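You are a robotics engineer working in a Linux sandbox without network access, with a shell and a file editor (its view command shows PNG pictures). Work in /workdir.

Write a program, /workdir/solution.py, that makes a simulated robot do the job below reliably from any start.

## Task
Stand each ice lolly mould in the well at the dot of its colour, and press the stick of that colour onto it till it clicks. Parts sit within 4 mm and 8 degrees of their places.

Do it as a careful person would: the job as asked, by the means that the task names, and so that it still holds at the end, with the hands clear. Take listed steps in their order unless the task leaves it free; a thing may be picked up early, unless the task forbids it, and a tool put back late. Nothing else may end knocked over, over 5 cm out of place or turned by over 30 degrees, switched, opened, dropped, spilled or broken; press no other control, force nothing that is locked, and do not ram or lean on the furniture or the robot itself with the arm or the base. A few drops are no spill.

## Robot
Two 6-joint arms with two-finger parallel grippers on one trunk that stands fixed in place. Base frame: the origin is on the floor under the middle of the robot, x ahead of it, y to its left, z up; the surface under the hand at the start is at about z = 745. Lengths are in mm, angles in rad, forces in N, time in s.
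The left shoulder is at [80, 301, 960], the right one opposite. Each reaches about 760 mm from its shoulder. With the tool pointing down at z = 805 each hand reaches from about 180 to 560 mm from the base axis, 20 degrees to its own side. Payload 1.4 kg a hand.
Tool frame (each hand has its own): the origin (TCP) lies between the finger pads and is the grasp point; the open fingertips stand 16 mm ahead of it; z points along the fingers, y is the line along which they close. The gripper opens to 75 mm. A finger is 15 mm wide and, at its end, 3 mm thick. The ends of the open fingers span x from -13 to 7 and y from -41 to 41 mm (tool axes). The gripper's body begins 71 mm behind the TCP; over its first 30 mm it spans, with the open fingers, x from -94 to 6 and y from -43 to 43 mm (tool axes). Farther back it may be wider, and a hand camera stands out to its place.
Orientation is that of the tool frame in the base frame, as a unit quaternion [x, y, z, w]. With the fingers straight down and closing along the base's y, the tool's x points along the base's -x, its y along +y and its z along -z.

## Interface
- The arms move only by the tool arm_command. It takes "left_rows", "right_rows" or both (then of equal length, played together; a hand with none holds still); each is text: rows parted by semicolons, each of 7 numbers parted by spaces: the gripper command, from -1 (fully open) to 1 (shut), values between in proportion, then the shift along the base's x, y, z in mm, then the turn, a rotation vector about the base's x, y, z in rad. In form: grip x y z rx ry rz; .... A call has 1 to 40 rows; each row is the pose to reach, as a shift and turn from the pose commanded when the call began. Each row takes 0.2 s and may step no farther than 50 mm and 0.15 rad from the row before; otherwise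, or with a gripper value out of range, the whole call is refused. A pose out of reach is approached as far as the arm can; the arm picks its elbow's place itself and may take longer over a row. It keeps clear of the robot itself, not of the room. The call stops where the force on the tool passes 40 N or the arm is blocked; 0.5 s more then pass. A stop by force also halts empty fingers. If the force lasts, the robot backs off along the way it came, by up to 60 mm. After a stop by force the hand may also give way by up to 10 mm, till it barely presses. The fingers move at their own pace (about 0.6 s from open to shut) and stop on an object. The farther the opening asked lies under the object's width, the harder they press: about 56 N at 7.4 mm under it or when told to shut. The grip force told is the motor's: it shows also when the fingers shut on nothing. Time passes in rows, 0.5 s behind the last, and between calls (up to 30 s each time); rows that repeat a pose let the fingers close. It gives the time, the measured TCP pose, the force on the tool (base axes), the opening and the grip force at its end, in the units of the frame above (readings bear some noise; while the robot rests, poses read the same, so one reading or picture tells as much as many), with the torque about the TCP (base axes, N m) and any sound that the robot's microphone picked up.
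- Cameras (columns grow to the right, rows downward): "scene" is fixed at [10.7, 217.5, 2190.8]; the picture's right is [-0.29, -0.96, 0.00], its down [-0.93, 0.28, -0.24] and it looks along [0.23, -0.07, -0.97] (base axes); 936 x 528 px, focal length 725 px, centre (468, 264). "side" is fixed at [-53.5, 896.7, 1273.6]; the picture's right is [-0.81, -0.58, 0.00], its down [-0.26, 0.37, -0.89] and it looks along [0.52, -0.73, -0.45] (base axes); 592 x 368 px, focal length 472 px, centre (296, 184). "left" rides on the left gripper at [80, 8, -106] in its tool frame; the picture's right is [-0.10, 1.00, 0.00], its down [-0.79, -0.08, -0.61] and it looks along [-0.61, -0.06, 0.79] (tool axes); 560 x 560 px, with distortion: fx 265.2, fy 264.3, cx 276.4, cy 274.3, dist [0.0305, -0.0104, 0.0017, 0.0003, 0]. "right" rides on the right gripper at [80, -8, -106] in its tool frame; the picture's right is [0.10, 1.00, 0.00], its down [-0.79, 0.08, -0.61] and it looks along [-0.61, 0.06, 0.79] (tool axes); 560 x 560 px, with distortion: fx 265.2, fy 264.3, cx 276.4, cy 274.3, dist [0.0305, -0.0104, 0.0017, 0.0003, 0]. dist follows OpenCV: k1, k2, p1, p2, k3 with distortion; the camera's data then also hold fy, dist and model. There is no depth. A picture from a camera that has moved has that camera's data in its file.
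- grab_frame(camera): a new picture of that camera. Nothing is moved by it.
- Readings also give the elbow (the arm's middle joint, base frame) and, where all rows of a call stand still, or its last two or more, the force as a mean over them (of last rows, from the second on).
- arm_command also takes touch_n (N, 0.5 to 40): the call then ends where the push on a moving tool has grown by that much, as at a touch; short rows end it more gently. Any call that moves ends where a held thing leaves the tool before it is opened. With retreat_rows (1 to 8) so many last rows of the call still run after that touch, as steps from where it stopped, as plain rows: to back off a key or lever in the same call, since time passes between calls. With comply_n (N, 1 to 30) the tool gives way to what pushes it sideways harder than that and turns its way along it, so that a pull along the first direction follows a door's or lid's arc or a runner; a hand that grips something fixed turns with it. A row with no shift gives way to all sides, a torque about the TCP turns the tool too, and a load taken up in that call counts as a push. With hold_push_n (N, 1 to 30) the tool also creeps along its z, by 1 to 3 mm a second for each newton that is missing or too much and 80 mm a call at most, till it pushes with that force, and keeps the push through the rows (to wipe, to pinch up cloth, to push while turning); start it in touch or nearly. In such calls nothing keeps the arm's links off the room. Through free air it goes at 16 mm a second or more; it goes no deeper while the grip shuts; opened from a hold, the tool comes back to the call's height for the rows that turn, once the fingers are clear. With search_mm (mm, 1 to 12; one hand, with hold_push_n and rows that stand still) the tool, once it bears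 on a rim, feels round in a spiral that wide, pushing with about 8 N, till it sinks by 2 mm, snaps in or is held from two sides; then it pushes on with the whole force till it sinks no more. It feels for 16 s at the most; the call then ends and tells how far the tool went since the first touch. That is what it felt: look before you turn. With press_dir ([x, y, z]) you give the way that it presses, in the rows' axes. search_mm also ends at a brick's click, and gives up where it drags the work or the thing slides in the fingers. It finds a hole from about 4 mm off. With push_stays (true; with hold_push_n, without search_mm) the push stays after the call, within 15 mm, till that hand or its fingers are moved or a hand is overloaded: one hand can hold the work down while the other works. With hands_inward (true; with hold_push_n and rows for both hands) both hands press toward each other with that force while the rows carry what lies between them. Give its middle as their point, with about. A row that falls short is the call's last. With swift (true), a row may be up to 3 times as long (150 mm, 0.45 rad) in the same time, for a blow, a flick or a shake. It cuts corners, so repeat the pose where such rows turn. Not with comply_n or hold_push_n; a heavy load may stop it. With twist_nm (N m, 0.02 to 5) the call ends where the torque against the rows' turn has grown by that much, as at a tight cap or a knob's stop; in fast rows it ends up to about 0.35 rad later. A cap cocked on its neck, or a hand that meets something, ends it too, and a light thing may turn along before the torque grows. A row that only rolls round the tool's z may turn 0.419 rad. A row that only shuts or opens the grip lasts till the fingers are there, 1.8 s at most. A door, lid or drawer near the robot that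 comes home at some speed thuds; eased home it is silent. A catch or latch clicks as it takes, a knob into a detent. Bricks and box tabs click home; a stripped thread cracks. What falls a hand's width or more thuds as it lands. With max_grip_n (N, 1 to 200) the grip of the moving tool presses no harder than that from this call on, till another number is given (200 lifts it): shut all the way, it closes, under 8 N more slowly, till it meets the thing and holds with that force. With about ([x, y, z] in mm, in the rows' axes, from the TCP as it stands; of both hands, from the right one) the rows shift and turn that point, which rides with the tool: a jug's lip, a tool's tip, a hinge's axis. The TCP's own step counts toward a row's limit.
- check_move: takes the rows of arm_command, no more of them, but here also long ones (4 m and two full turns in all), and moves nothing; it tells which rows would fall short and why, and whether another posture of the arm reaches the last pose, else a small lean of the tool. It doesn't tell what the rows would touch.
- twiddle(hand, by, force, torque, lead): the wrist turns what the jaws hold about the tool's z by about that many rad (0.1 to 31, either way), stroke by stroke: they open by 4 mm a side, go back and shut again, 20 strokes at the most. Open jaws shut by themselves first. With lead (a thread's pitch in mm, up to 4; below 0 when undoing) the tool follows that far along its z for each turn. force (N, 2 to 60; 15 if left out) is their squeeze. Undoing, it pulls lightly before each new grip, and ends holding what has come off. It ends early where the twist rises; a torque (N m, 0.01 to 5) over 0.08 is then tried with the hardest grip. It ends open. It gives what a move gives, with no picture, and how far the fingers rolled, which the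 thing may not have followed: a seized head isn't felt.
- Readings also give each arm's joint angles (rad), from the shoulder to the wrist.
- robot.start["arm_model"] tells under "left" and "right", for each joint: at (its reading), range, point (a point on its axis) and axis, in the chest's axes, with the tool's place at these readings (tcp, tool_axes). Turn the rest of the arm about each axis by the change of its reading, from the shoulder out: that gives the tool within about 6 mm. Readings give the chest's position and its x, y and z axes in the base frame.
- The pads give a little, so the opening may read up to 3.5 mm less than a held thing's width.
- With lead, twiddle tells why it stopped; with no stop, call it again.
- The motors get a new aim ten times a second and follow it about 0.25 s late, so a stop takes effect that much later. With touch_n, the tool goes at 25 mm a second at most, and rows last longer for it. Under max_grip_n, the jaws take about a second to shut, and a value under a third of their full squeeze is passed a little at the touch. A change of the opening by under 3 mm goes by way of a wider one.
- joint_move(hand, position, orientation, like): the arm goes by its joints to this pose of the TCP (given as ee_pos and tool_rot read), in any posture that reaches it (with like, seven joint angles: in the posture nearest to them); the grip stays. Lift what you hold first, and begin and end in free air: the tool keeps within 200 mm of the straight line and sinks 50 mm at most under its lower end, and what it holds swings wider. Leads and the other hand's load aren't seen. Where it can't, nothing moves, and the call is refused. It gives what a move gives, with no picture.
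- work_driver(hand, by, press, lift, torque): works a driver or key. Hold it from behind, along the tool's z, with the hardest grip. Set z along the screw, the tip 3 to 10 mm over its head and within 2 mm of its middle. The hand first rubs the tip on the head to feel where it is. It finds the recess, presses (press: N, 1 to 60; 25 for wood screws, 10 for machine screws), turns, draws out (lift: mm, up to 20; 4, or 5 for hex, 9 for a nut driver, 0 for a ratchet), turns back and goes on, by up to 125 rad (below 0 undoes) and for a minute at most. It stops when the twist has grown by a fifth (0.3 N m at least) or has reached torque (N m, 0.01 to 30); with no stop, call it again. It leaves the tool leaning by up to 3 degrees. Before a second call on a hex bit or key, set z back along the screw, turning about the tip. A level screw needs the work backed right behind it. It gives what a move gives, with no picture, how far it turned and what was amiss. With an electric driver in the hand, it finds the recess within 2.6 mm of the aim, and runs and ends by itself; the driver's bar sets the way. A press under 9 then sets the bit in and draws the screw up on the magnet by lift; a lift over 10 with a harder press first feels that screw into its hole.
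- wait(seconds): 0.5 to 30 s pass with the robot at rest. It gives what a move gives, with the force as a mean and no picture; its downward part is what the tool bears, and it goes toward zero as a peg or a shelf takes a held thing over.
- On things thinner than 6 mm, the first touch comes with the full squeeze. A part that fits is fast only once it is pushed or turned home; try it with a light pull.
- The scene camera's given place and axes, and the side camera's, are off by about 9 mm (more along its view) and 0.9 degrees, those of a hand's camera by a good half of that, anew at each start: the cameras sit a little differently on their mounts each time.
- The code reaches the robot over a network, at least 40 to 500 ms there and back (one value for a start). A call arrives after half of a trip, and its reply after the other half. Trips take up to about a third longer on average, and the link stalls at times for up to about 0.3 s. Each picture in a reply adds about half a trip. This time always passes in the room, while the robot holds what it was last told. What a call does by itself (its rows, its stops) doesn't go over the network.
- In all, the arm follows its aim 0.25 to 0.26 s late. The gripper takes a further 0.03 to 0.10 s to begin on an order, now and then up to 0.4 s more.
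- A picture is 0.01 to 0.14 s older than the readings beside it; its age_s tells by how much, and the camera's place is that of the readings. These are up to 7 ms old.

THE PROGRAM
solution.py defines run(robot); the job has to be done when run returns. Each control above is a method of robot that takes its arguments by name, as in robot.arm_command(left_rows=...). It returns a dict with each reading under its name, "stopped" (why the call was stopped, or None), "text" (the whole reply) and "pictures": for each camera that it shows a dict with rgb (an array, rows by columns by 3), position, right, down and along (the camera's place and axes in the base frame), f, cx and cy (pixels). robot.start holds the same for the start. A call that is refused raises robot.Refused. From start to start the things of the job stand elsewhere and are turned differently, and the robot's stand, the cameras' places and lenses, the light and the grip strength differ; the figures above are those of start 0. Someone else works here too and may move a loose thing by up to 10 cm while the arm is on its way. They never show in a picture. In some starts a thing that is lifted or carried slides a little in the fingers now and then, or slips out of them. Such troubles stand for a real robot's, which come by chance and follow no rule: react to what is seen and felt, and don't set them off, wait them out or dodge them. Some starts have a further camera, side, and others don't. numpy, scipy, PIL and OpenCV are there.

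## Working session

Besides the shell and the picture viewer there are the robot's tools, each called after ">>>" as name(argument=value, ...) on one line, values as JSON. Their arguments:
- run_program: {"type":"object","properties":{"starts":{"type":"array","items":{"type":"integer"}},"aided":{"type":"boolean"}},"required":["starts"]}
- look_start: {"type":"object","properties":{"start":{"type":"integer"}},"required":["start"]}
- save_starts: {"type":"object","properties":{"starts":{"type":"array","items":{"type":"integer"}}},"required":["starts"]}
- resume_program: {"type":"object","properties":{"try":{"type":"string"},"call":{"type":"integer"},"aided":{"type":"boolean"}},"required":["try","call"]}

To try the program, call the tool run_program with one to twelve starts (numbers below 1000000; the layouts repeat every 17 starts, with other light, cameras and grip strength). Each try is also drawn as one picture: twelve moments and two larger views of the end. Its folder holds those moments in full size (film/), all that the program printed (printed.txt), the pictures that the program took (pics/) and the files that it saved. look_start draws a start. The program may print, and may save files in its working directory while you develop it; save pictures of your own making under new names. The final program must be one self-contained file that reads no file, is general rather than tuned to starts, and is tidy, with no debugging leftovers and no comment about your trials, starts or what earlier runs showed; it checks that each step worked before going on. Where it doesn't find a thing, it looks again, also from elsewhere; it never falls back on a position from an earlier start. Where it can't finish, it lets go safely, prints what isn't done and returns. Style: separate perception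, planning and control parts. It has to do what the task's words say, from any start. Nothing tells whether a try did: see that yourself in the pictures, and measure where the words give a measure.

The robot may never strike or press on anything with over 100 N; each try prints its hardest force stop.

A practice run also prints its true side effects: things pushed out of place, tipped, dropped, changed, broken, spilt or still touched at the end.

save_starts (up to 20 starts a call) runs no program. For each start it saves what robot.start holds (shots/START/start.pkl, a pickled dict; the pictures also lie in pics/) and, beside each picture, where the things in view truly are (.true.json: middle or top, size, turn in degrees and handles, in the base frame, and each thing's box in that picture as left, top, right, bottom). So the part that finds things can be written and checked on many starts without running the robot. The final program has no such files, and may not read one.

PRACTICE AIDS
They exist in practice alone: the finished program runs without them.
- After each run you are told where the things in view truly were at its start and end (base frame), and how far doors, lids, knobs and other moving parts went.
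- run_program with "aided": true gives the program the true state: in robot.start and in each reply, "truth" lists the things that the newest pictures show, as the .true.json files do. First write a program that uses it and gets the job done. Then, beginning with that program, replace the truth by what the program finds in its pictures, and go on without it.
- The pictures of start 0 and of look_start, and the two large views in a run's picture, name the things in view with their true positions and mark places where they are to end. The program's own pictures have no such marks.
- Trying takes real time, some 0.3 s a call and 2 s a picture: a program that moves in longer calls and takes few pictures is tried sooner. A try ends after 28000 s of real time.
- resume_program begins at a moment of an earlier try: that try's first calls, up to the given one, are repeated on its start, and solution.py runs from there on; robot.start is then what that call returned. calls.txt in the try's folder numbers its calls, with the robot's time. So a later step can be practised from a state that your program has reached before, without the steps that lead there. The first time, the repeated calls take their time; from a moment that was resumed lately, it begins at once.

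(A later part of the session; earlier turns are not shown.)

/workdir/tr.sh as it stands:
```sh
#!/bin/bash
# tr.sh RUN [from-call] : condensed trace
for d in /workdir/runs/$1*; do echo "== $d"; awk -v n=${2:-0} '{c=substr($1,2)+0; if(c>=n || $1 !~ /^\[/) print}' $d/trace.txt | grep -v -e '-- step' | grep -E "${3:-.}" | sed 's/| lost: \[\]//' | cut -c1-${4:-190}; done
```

View /workdir/runs/032_start58/film.png

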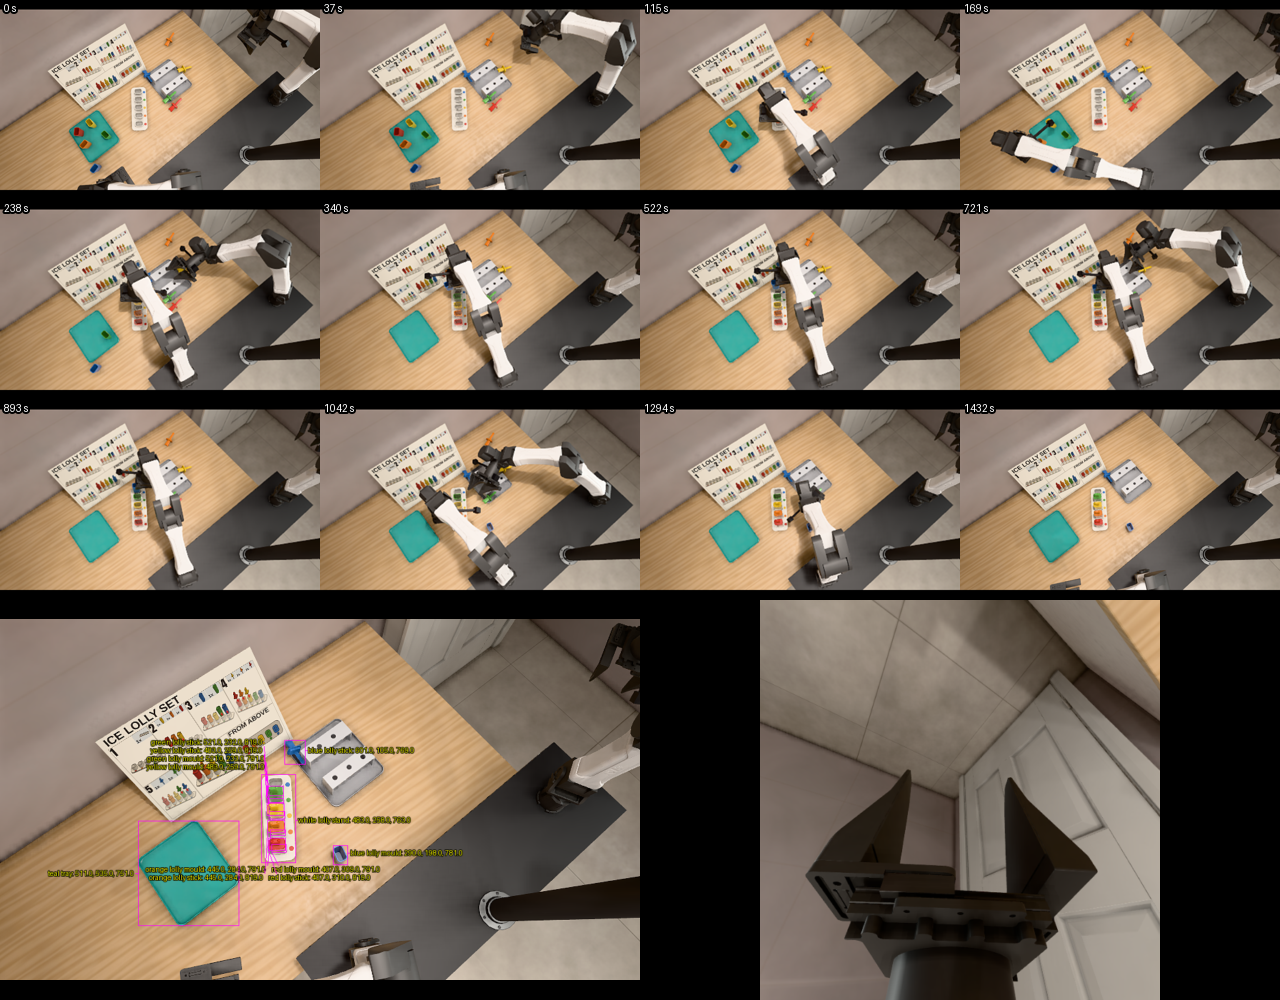

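```bash
cd /workdir && ./tr.sh 032_start58 143 . 200 | head -90
```

```text
== /workdir/runs/032_start58
[143 t330 r486]   look left blue mould:True 0.9mm 1.3d 
[143 t330 r486] SEAT blue mould left tooltilt 7
[146 t342 r504]   vantage right[ 641.8 -121.2  900.6]
[149 t352 r518]   look left stand:True 2.0mm 0.3d; blue mould:None 0.0mm 0.0d; relerr [-0.5 -0.6 -1.3] 
[150 t352 r520]   look right stand:True 1.8mm 0.1d; blue mould:True 1.9mm 0.6d; relerr [0.2 0.1 0.2] 
[151 t355 r525]    glide F [ 1.5 -0.7  0.4] off [ 2.2 34.8  0.4]
[152 t355 r527]   look left stand:True 1.7mm 0.2d; blue mould:True 5.7mm 4.5d; relerr [-0.6 -1.5  1.6] 
[153 t355 r529]   look right stand:True 0.4mm 0.0d; blue mould:True 2.2mm 2.1d; relerr [-0.  -0.8  1. ] 
[155 t358 r534]   settle 4.3->1.6 in 2
[156 t360 r538]    glide F [ 0.8 -1.5  4.3] off [ 2. 25.  1.]
[157 t362 r540]    glide F [ 0.  -0.2 -0.3] off [ 3.1 31.   0.6]
[158 t362 r542]   look left stand:True 1.3mm 0.2d; blue mould:True 4.3mm 3.6d; relerr [-1.6 -3.4  1.4] 
[159 t362 r544]   look right stand:True 0.2mm 0.0d; blue mould:True 3.1mm 2.4d; relerr [-0.2 -2.4  1.8] 
[161 t365 r547]   settle 3.2->1.7 in 2
[162 t367 r550]    glide F [-1.5 -1.5  5. ] off [ 2.1 25.7  0.5]
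[163 t368 r552]    glide F [-2.6  1.3 -0.4] off [ 1.  36.8  0.2]
[164 t368 r554]   look left stand:True 0.6mm 0.1d; blue mould:True 2.1mm 1.7d; relerr [ 0.1 -3.5  0.9] 
[165 t368 r556]   look right stand:True 0.2mm 0.0d; blue mould:True 2.1mm 1.7d; relerr [ 1.  -2.7  1.4] 
[166 t370 r558]   settle 6.7->1.9 in 1
[167 t372 r560]    glide F [ 0.8 -0.7  7.3] off [ 1.7 27.8  1.2]
[168 t373 r562]    glide F [-1.9 -0.8 -0.4] off [ 2.9 34.7  0.7]
[169 t373 r563]   look left stand:True 0.9mm 0.1d; blue mould:True 3.0mm 2.4d; relerr [-0.4 -3.7  2. ] 
[170 t373 r565]   look right stand:True 0.2mm 0.0d; blue mould:True 2.1mm 1.7d; relerr [ 0.5 -3.   2.1] 
[172 t377 r569]   settle 4.0->1.9 in 2
[173 t378 r571]    glide F [ 1.3 -1.4  6.8] off [ 2.2 27.2  1.3]
[174 t380 r574]    glide F [-0.4 -0.9 -0.5] off [ 0.4 34.2  0.1]
[175 t380 r575]   look left stand:True 0.4mm 0.1d; blue mould:True 1.9mm 1.5d; relerr [-0.7 -4.2  1.8] 
[176 t380 r577]   look right stand:True 0.2mm 0.0d; blue mould:True 2.6mm 2.0d; relerr [ 0.3 -3.3  2.1] 
[176 t380 r577]   settle 3.4->1.4 in 0
[177 t382 r581]    glide F [-0.6 -0.7  5.9] off [ 3.3 26.5  1.1]
[178 t384 r582]    glide F [-2.  -0.1 -0.4] off [ 0.8 35.5  0.5]
[179 t384 r584]   look left stand:True 0.7mm 0.1d; blue mould:True 4.2mm 3.2d; relerr [-0.7 -5.1  1. ] 
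[180 t384 r586]   look right stand:True 0.3mm 0.0d; blue mould:True 3.4mm 2.1d; relerr [ 0.7 -3.9  2.3] 
[182 t387 r590]   settle 5.6->2.1 in 2
[183 t389 r593]    glide F [ 0.5 -0.8  3.3] off [ 3.5 27.8  0.8]
[184 t391 r595]    glide F [ 0.1 -0.2 -1.1] off [ 2.4 44.3  0.6]
[184 t391 r595] TROUBLE the blue mould doesn't go into its well
[184 t391 r595] SEAT blue mould left tooltilt 12
[187 t404 r611]   vantage right[ 542.8 -135.6  906.3]
[190 t412 r625]   look left stand:True 0.3mm 0.1d; blue mould:True 0.3mm 0.3d; relerr [-0.1 -3.8  2.9] 
[191 t412 r627]   look right stand:True 2.0mm 0.2d; blue mould:True 1.9mm 1.0d; relerr [-0.1 -3.9  1. ] 
[192 t415 r630]    glide F [-0.2  0.   0.3] off [ 0.4 35.1  0.2]
[193 t415 r631]   look left stand:True 0.5mm 0.1d; blue mould:True 1.4mm 1.2d; relerr [ 0.2 -4.2  1.3] 
[194 t415 r634]   look right stand:True 0.6mm 0.1d; blue mould:True 0.8mm 0.5d; relerr [ 0.5 -3.8  1.8] 
[194 t415 r634]   settle 5.2->1.8 in 0
[195 t418 r636]    glide F [-0.2 -2.1  5.5] off [ 2.6 25.9  1.5]
[196 t419 r638]    glide F [-1.2  0.1 -0.1] off [ 3.3 31.   0.7]
[197 t419 r640]   look left stand:True 0.7mm 0.1d; blue mould:True 2.3mm 2.0d; relerr [ 0.  -4.6  2.5] 
[198 t419 r642]   look right stand:True 0.4mm 0.0d; blue mould:True 1.5mm 0.8d; relerr [ 0.5 -4.3  2.8] 
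[199 t422 r644]   settle 2.5->2.0 in 1
[200 t423 r647]    glide F [-1.  -1.3  5.4] off [ 2.9 25.7  1.6]
[201 t424 r650]    glide F [ 0.3 -0.1 -0.2] off [ 3.4 32.5  0.7]
[202 t424 r651]   look left stand:True 0.3mm 0.1d; blue mould:True 1.3mm 0.9d; relerr [ 0.5 -4.2  2.4] 
[203 t424 r653]   look right stand:True 0.4mm 0.0d; blue mould:True 0.8mm 0.7d; relerr [ 0.6 -4.   2.4] 
[204 t427 r656]   settle 3.4->0.9 in 1
[205 t428 r659]    glide F [-0.9 -0.3  7.1] off [ 1.9 26.2  0.7]
[206 t430 r661]    glide F [-1.7  0.9 -0.4] off [ 1.7 35.9  0.3]
[207 t430 r662]   look left stand:True 0.5mm 0.1d; blue mould:True 2.4mm 1.9d; relerr [-0.4 -4.2  1.4] 
[208 t430 r665]   look right stand:True 0.2mm 0.0d; blue mould:True 1.0mm 0.8d; relerr [-0.  -3.8  1.9] 
[209 t432 r667]   settle 5.3->1.7 in 1
[210 t434 r669]    glide F [-0.5 -1.1  2.9] off [ 4.2 26.8  1.2]
[211 t435 r670]    glide F [-1.7 -0.1 -0.3] off [ 2.8 30.7  0.8]
[212 t435 r672]   look left stand:True 1.0mm 0.2d; blue mould:True 1.7mm 1.3d; relerr [-0.7 -5.2  0.7] 
[213 t435 r674]   look right stand:True 0.2mm 0.0d; blue mould:True 2.8mm 1.6d; relerr [-0.7 -4.3  1.9] 
[213 t435 r674]   settle 1.9->1.7 in 0
[214 t438 r677]    glide F [-0.9 -1.1  3.4] off [ 3.4 27.8  0.8]
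[215 t439 r678]    glide F [-0.3  0.1  0.2] off [ 2.4 33.6  0.4]
[216 t439 r680]   look left stand:True 0.5mm 0.1d; blue mould:True 1.9mm 1.4d; relerr [ 0.  -4.4  3.3] 
[217 t439 r682]   look right stand:True 0.2mm 0.0d; blue mould:True 0.7mm 0.6d; relerr [ 0.2 -4.2  2.2] 
[218 t442 r683]   settle 2.8->1.9 in 1
[219 t443 r685]    glide F [-0.2 -1.   4.9] off [ 3.4 26.3  1.5]
[220 t445 r687]    glide F [ 0.2 -0.4 -1. ] off [ 0.7 45.6  0.4]
[220 t445 r687] TROUBLE the blue mould doesn't go into its well
[220 t445 r687] SEAT blue mould left tooltilt 13
[223 t457 r700]   vantage right[308.   19.4 920.9]
[225 t464 r708]   look left stand:True 0.4mm 0.0d; blue mould:True 3.3mm 2.4d; relerr [-1.4 -5.2  0.9] 
[226 t464 r710]   look right stand:True 6.1mm 0.7d; blue mould:True 16.4mm 8.9d; relerr [ 1.9  1.9 -1.2] 
[227 t467 r713]    glide F [ 1.1 -0.3  0.9] off [ 1.4 35.   0.2]
[228 t467 r715]   look left stand:True 0.6mm 0.1d; blue mould:True 7.2mm 3.5d; relerr [-0.5 -2.   1.2] 
[229 t467 r717]   look right stand:True 0.2mm 0.1d; blue mould:True 1.1mm 0.9d; relerr [-0.8 -1.8  0.7] 
[232 t472 r723]   settle 6.9->0.9 in 3
[233 t474 r724]    glide F [ 1.3 -1.3  4.9] off [ 1.6 26.1  0.8]
[234 t475 r726]    glide F [ 0.2  1.  -0.4] off [ 3.5 32.2  0.6]
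[235 t475 r727]   look left stand:True 0.5mm 0.1d; blue mould:True 2.5mm 2.1d; relerr [-1.8 -3.5  1.1] 
[236 t475 r729]   look right stand:True 0.2mm 0.0d; blue mould:True 1.4mm 1.1d; relerr [-1.9 -3.   0.5] 
[239 t480 r734]   settle 3.2->0.9 in 3
[240 t481 r736]    glide F [-1.4  0.   4.9] off [ 0.1 24.8  0.8]
[241 t483 r737]    glide F [-1.5  0.  -0.5] off [ 1.9 32.4  0.5]
[242 t483 r739]   look left stand:True 0.9mm 0.1d; blue mould:True 3.1mm 2.4d; relerr [-2.3 -4.4 -1.1] 
```

```bash
cd /workdir && wc -l src/*.py && ls dev | head -100
```

```text
   163 src/a_geometry.py
   252 src/b_shapes.py
   397 src/c_vision.py
   128 src/d_belief.py
     9 src/dims.py
   417 src/e_world.py
   144 src/f_grasps.py
   532 src/g_planner.py
   128 src/h_control.py
   434 src/i_skills.py
   155 src/j_job.py
  2759 total
__pycache__
ba.py
base0.py
bot1.py
calrec.pkl
dbg.py
ed.py
ends.py
fallback_023.py
fallback_025.py
final_027.py
jt.py
jumps.py
kin.py
logged.py
m1.txt
m2.txt
mkstates.py
mont.py
moves.py
old.py
only
parklag.py
rd.py
rel.py
rend.py
replay.py
resume
sol.py
state0.pkl
state1.pkl
state10.pkl
state11.pkl
state12.pkl
state13.pkl
state14.pkl
state15.pkl
state16.pkl
state2.pkl
state3.pkl
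state4.pkl
state5.pkl
state6.pkl
state7.pkl
state8.pkl
state9.pkl
sync.py
t1.py
t10.py
t11.py
t12.py
t13.py
t14.py
t15.py
t16.py
t2.py
t20.py
t21.py
t22.py
t23.py
t24.py
t3.py
t30.py
t31.py
t4.py
t40.py
t41.py
t42.py
t43.py
t44.py
t45.py
t46.py
t47.py
t48.py
t49.py
t5.py
t50.py
t51.py
t52.py
t6.py
t60.py
t61.py
t62.py
t63.py
t64.py
t65.py
t66.py
t67.py
t7.py
t8.py
t9.py
tracer.py
unused.py
variant
viz.py
w_53.py
w_e1.py
w_e2.py
w_e3.py
w_e4.py
```

```bash
cd /workdir && cat src/i_skills.py
```

```text
# ======================================================================================
# Control: skills, each of which checks by sight and touch that it worked
# ======================================================================================

# Tool poses from which a hand's camera looks over the table: place, then yaw, tilt and roll in degrees.
SURVEY = {"left": (((400, 480, 950), 20, 10, 20), ((450, 330, 930), -20, 20, 10), ((380, 180, 940), 0, 15, -35), ((420, 40, 940), -35, 25, -15)),
          "right": (((400, -350, 950), 10, 10, 0), ((470, -200, 930), 40, 25, -10), ((350, -80, 940), 0, 20, 20), ((400, 50, 950), 35, 25, 0))}
# Steps of pressing a stick: height over its seat, and force.
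PRESSING = ((20, 0), (14, 2), (8, 5), (0, 6), (0, 8), (0, 11), (0, 14), (0, 18), (0, 23), (0, 29))
FAST, SLOW, CREEP = 170.0, 50.0, 30.0
SHUT = 0.8


class Trouble(Exception):
    """A step did not go as planned."""


class Turned(Trouble):
    """A part is still in the fingers, but not as it was."""


class Moving:
    """Moves of the arms."""

    def __init__(self, robot):
        self.world = World()
        self.planner = Planner(self.world)
        self.arms = Arms(robot, self.world)

    def moved(self, hand, completed):
        """Checks a move: a held part has to sit in the fingers as before, and nothing may have stopped the arm."""
        gap, trouble = self.world.tools[hand].gap, None
        for part in self.world.held(hand):
            self.world.let_slide(part, 0.5, 0.8)
            if gap < SHUT:
                part.attach(None)
                part.found = part.sure = False
                self.arms.set_opening(hand, 12)
                raise Trouble(f"the {part} slipped out of the fingers")
            if abs(gap - part.width) > 2:
                part.width, part.sure, trouble = gap, False, Turned(f"the {part} has turned in the fingers")
        if not completed:
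            raise Trouble(f"the {hand} arm was stopped: {self.arms.reply['stopped'] or 'out of reach'}")
        if trouble:
            raise trouble

    def travel(self, hand, goal, insist=True):
        """Goes through free air to some joint angles; the other arm makes way if need be."""
        tool = self.world.tools[hand]
        if np.abs(tool.joints - goal).max() < 0.03:
            return
        for attempt in range(4):
            way = self.planner.route(hand, goal, max(tool.gap, self.arms.opening[hand]), cautious=attempt < 2)
            if way is not None:
                self.moved(hand, self.arms.follow(hand, way, FAST))
                return self.arms.anchor(hand)
            if attempt == 0 and insist:
                self.park(OTHER[hand])
        raise Trouble(f"the {hand} arm has no free way")

    def go(self, hand, T, alone=True):
        """Goes to a tool pose; to work there alone, the other arm is parked first."""
        if alone:
            self.park(OTHER[hand])
        self.travel(hand, inverse(hand, T)[0])

    def park(self, hand):
        self.travel(hand, (PARKED_LOADED if self.world.held(hand) else PARKED)[hand], insist=False)

    def glide(self, hand, *poses, speed=SLOW):
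        self.moved(hand, self.arms.glide(hand, poses, speed))

    def open(self, hand, opening=OPEN):
        if abs(self.arms.opening[hand] - opening) > 1:
            self.arms.set_opening(hand, min(opening, OPEN))

    def withdraw(self, hand, opening, distance=STANDOFF):
        """Opens the fingers that far and draws them straight back."""
        if np.linalg.norm(self.arms.force(hand)) > 4:
            self.arms.relax(hand)
        self.open(hand, opening)
        self.arms.glide(hand, [self.world.tools[hand].pose @ shift(z=-distance)], SLOW)


class Looking(Moving):
    """Taking pictures, and going where they show what is needed."""

    def __init__(self, robot):
        super().__init__(robot)
        self.fixed_cameras = [camera for camera in ("scene", "side") if camera in robot.start["pictures"]]
        for hand in HANDS:
            self.world.fit_fingers(self.world.view(hand, robot.start["pictures"][hand]))

    def look(self, camera, *focus):
        """Takes a picture and measures what it shows; gives the view and what was seen of each thing."""
        view = self.arms.look(camera)
        if camera in HANDS and self.world.tools[camera].gap > OPEN - 1.5:
            self.world.fit_fingers(view)
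        return view, self.world.observe(view, focus)

    def sight(self, cameras, *things, needed=True):
        """Measures things with some cameras. None may be gone; if it is needed, one of the cameras has to show each."""
        results = [self.look(camera, *things)[1] for camera in cameras]
        for thing in things:
            if needed and not any(seen.get(thing) for seen in results):
                thing.sure = False
        for thing in things:
            if not thing.sure:
                raise Trouble(f"the {thing} isn't seen where it was expected")

    def overview(self):
        """Looks from above with both arms out of the way, and finds the fixtures that aren't where they were."""
        world = self.world
        for hand in HANDS:
            self.park(hand)
        view, seen = self.look("scene") if world.stand.found else (self.arms.look("scene"), {})
        for fixture in world.fixtures:
            fixture.sure = bool(seen.get(fixture))
        world.find_fixtures(view)
        views = [view] + [self.look(camera)[0] for camera in self.fixed_cameras[1:]]
        for fixture in world.fixtures:
            fixture.sure = fixture.found
        return views

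    def sweep(self):
        """Looks over the whole table with the cameras of the free hands."""
        views = []
        for hand in (h for h in HANDS if not self.world.held(h)):
            self.open(hand)
            for place, *angles in SURVEY[hand]:
                yaw, tilt, roll = rad(angles)
                self.go(hand, tool_pose(place, yaw, tilt) @ turn(2, roll))
                views.append(self.look(hand)[0])
                self.world.find_fixtures(views[-1], only_unknown=True)
            self.park(hand)
        return views

    def survey(self):
        world = self.world
        views = self.overview() + self.sweep()
        if not world.stand.found:
            raise Trouble("the stand isn't found")
        for colour in COLOURS:
            world.find_parts([world.aim(view) for view in views], [world.moulds[colour], world.sticks[colour]])
        world.surveyed = True

    def near_look(self, thing, views):
        """Takes a picture of a thing from near by and from another side than the given views."""
        vantage = self.planner.vantage(thing, [view.pose[:3, 3] for view in views if view.camera in HANDS][-2:])
        if vantage is None:
            raise Trouble(f"there is no near look at the {thing}")
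        self.travel(*vantage)
        self.open(vantage[0])
        return self.look(vantage[0], thing)

    def confirm(self, thing):
        """Looks from near by, from one side after the other: True if a thing is there, False if it is gone, None if unclear."""
        views, result = [], None
        while result is None and len(views) < 3:
            view, seen = self.near_look(thing, views)
            views, result = views + [view], seen[thing]
        return result

    def lies_flat(self, fixture):
        """Whether a near look shows a fixture lying on the table, if not just where it was."""
        if not self.confirm(fixture):
            self.world.find_fixture(self.arms.look("scene"), fixture)
            fixture.sure = bool(self.confirm(fixture))
        return fixture.sure

    def recheck(self, mould):
        """Looks again at a mould that was home, and at the stand, which may have been moved with it."""
        for part in (mould, *self.world.riders(mould)):
            part.sure = True
        if self.confirm(mould) is False:
            self.overview()
            mould.sure = self.confirm(mould) is not False
            self.world.review(mould)
        for stick in self.world.riders(mould):
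            stick.sure = True

    def search(self, part):
        """Finds a part anew: from above, then from near by, and all over the table if need be."""
        world, swept = self.world, False
        parts = [p for p in (part, world.twin(part)) if p is part or not (p.sure or p.home or world.in_hand(p))]
        views = self.overview()
        for count in range(6):
            world.find_parts([world.aim(view) for view in views], parts)
            if part.sure and count > 1 or swept and not part.found:
                break
            if part.found and (swept or count < 3):
                views.append(self.near_look(part, views)[0])
            else:
                views, swept = views + self.sweep(), True
        part.sure = part.found

    def examine(self, part, hand):
        """Finds anew how a held part sits in the fingers, with the other hand's camera too if need be."""
        world = self.world
        holds = holds_at(part, world.tools[hand].gap)
        views = [self.arms.look(hand)]
        if not world.find_held(views, part, holds):
            self.go(hand, tool_pose((370, 40 * SIDE[hand], 900), -0.9 * SIDE[hand], 0.7))
            views = [self.look(hand)[0]]
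            for _ in range(2):
                views.append(self.near_look(part, views)[0])
                if world.find_held([world.aim(view) for view in views], part, holds):
                    break
        part.sure = True


class Skills(Looking):
    """Handling the parts."""

    def stand_off(self, part, hand, grasp, alone=True):
        """Goes to where a grasp's straight approach begins, with the fingers as far open as it wants them."""
        self.arms.opening[hand] = grasp["opening"]
        self.go(hand, part.pose @ grasp["pose"] @ shift(z=-STANDOFF), alone)

    def close_in(self, part, hand, grasp, careful):
        """From the standoff, brings the fingers round a part under the eye of their camera."""
        tool = self.world.tools[hand]
        self.open(hand, grasp["opening"])
        self.glide(hand, part.pose @ grasp["pose"] @ shift(z=-26))
        self.sight([hand], part, needed=False)
        if careful:
            self.arms.settle(hand, part.pose @ grasp["pose"] @ shift(z=-22), 1.5, tries=3)
        self.glide(hand, part.pose @ grasp["pose"] @ shift(z=-14), part.pose @ grasp["pose"], speed=CREEP)
        if careful:
            self.sight([hand], part, needed=False)
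        if apart(tool.pose, part.pose @ grasp["pose"])[0] > 7 or self.arms.settle(hand, part.pose @ grasp["pose"], 1.8, tries=6) > 5:
            raise Trouble(f"the fingers don't get round the {part}")

    def take(self, part, hand, grasp):
        """Shuts the fingers, which draw the part to their middle and turn it square to them."""
        tool = self.world.tools[hand]
        self.arms.set_opening(hand, 0)
        if not SHUT < tool.gap < grasp["opening"] - 4:
            raise Trouble(f"the fingers have missed the {part}")
        local = inv(grasp["held"] @ from_vector(to_vector(inv(part.pose @ grasp["pose"]) @ tool.pose) * (1, 0, 1, 0, 1, 0)))
        askew = to_vector(grasp["held"] @ inv(grasp["pose"]))
        part.reset(local, sliding(local, 2, 4, 0.4) + 0.6 * np.outer(askew, askew), tool)
        part.width, part.home, part.sure = tool.gap, False, abs(tool.gap + 1 - grasp["width"]) < 3.5

    def let_go(self, part, hand, parent=None, spare=SPARE):
        part.attach(parent)
        part.loosen(spread(1.5, 3))
        self.withdraw(hand, self.world.tools[hand].gap + 1.5 + spare)

    def set_down(self, part, hand):
        """Lets a part go right where it is, as low as it gets."""
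        try:
            if not self.world.entered(part):
                self.glide(hand, self.planner.way_down(part, hand))
        finally:
            self.let_go(part, hand)
            part.sure = False

    def draw_out(self, part, hand, slack):
        """Lifts a part that was just taken; if a fixture has come up with it, it goes back down."""
        world, tool = self.world, self.world.tools[hand]
        start, lift = tool.pose, self.planner.lift(part, hand, tool.pose, part.local, tool.gap, slack, 10)
        if lift is None or lift[1] > 6:
            raise Trouble(f"the {part} can't be drawn out")
        near = [fixture for fixture in (world.stand, world.rack) if world.touching(part, fixture, 15)]
        with suppress(Turned):
            self.glide(hand, *lift[0], speed=CREEP if lift[1] > 0.3 else SLOW)
        seen = self.look(hand, part)[1]
        part.sure = part.sure and bool(seen[part])
        for fixture in near:
            if (lift[1] > 0.5 or seen.get(fixture) is False) and not self.lies_flat(fixture):
                self.glide(hand, *lift[0][-2::-1], start, speed=CREEP)
                raise Trouble(f"the {part} has caught on the {fixture}")

    def pick(self, part, plan):
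        """Takes a part and lifts it, unless it already stands in its seat."""
        world, hand, tool = self.world, plan.hand, self.world.tools[plan.hand]
        known = [thing for thing in world.fixtures + world.parts if thing.sure]
        self.stand_off(part, hand, plan.grasp)
        if self.look(hand, part)[1][part] is None:
            part.sure = bool(self.confirm(part))
            if part.sure:
                self.stand_off(part, hand, plan.grasp)
        for thing in known:
            if not thing.sure:
                raise Trouble(f"the {thing} isn't seen where it was")
        grasp = self.planner.adjust(part, plan)
        if grasp is None:
            raise Trouble(f"the {part} lies otherwise than planned for")
        stays, careful = world.plugged_in(part), plan.cost > 2.5
        self.planner.failures.append(part.pose @ grasp["pose"])
        if world.touching(part, world.rack, 60):
            world.note_rack()
        try:
            self.close_in(part, hand, grasp, careful)
            self.take(part, hand, grasp)
            if not part.sure or careful and not self.look(hand, part)[1][part]:
                world.find_held([self.arms.look(hand)], part, holds_at(part, tool.gap, 0.5 + 1.6 * (not part.sure)))
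            if stays:
                part.sure = True
            else:
                self.draw_out(part, hand, 2.5 - plan.least)
        except Trouble:
            part.attach(None)
            part.sure = False
            self.withdraw(hand, grasp["opening"])
            raise
        self.planner.failures.pop()

    def shift_rack(self, move):
        """Carries or tips the rack by one of its bridges; afterwards the rack and what lies in it have to be seen anew."""
        world, rack, hand = self.world, self.world.rack, move.hand
        self.stand_off(rack, hand, move.grasp)
        self.sight([hand], rack, needed=False)
        world.note_rack()
        start, load = rack.pose, world.in_rack()
        try:
            self.close_in(rack, hand, move.grasp, False)
            self.take(rack, hand, move.grasp)
            if not rack.sure:
                raise Trouble("the rack isn't held by its bridge")
            self.glide(hand, *(move.way @ inv(rack.local)))
        finally:
            rack.reset(on_table(rack.pose), spread((8, 8, 0.3), (0.1, 0.1, 4)))
            for part in load:
                part.local = rack.pose @ inv(start) @ part.local
            for thing in (rack, *load):
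                thing.sure = False
            self.withdraw(hand, move.grasp["opening"])

    def rake(self, far, part, hand, way):
        """Draws a far part nearer with a held one; afterwards it has to be seen anew."""
        self.go(hand, way[0])
        self.sight([hand], part, far, needed=False)
        far.sure = False
        self.glide(hand, *way[1:3], speed=CREEP)
        self.arms.settle(hand, way[2], 3.0, part.local, tries=2)
        self.glide(hand, *way[3:], speed=CREEP)
        part.sure = bool(self.look(hand, part)[1][part])

    def hand_over(self, part, hand, move):
        taker, giver = OTHER[hand], self.world.tools[hand]
        self.go(hand, move.meeting @ inv(part.local))
        self.stand_off(part, taker, move.grasp, alone=False)
        try:
            self.sight([taker], part)
            self.close_in(part, taker, move.grasp, False)
            self.take(part, taker, move.grasp)
        except Trouble:
            self.withdraw(taker, move.grasp["opening"])
            raise
        self.withdraw(hand, giver.gap + 15)
        self.park(hand)
        self.moved(taker, True)
        part.sure = bool(self.look(taker, part)[1][part])

    def lay(self, part, hand, move):
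        """Puts a held part down on a free spot."""
        self.go(hand, shift(z=50) @ move.place @ inv(part.local))
        self.sight([hand], part, needed=False)
        self.glide(hand, move.place @ inv(part.local))
        self.let_go(part, hand, spare=16)
        part.sure = bool(self.look(hand, part)[1][part])

    def seat(self, part, hand, way):
        """Carries a part over its seat and sets it there, while the other hand's camera watches from the side."""
        world = self.world
        frame, local = world.seat(part)
        cameras = [hand]

        def over(height):
            return shift(z=height) @ frame.pose @ local @ way @ inv(part.local)

        def measure():
            world.let_slide(part, 2, 2.5)
            self.sight(cameras, frame, part, needed=False)

        if not world.entered(part):
            self.go(hand, over(ENTRY_HEIGHT[part.kind]))
        vantage = self.planner.vantage(part, carry(over(35), np.array([(300, 0, 0), (0, 0, -300)])), over(35))
        if vantage:
            self.arms.opening[vantage[0]] = OPEN
            self.travel(*vantage)
            cameras.append(vantage[0])
        measure()
        snaps = self.arms.snaps
        try:
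            (self.stand_in_well if part.kind == "mould" else self.press_on)(part, hand, over, measure)
        except Trouble:
            if self.arms.snaps == snaps:
                raise
        self.let_go(part, hand, frame)
        part.clicked = part.kind == "stick" and self.arms.snaps > snaps
        self.check(part, cameras)

    def stand_in_well(self, mould, hand, over, measure):
        """Lowers a mould into its well; where its foot lands on the rim, it is raised and aimed anew."""
        for _ in range(6):
            if not self.world.entered(mould):
                self.glide(hand, over(35))
                measure()
                self.arms.settle(hand, over(31), 1.2, mould.local, 0.3, 4)
                self.glide(hand, over(14), speed=CREEP)
            if self.world.off_seat(mould)[1] < 21:
                self.glide(hand, over(-3), speed=CREEP)
                if self.world.off_seat(mould)[1] < 6:
                    return
                break
        self.glide(hand, over(50))
        raise Trouble(f"the {mould} doesn't go into its well")

    def press_on(self, stick, hand, over, measure):
        """Lowers a stick's blade into its mould, and presses harder step by step till it clicks."""
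        world, tool = self.world, self.world.tools[hand]
        if not world.entered(stick):
            self.glide(hand, over(64), over(36))
            measure()
            self.arms.settle(hand, over(31), 1.2, stick.local, 0.3, 3)
        snaps, aim = self.arms.snaps, np.zeros(3)
        for height, force in PRESSING:
            if height < world.off_seat(stick)[1] or force > 4:
                self.moved(hand, self.arms.push(hand, pose(p=aim) @ over(height), -force * UP))
                aim += 0.5 * (over(height) - tool.pose)[:3, 3] * (1, 1, 0)
            if self.arms.snaps > snaps:
                break

    def check(self, part, cameras):
        """Looks whether a part that was let go sits on its seat."""
        world = self.world
        world.suppose_seated(part)
        if not any([self.look(camera, world.seat(part)[0], part)[1][part] for camera in cameras]):
            part.sure = bool(self.confirm(part))
        if not part.clicked and not world.review(part):
            raise Trouble(f"the {part} doesn't sit right")
```

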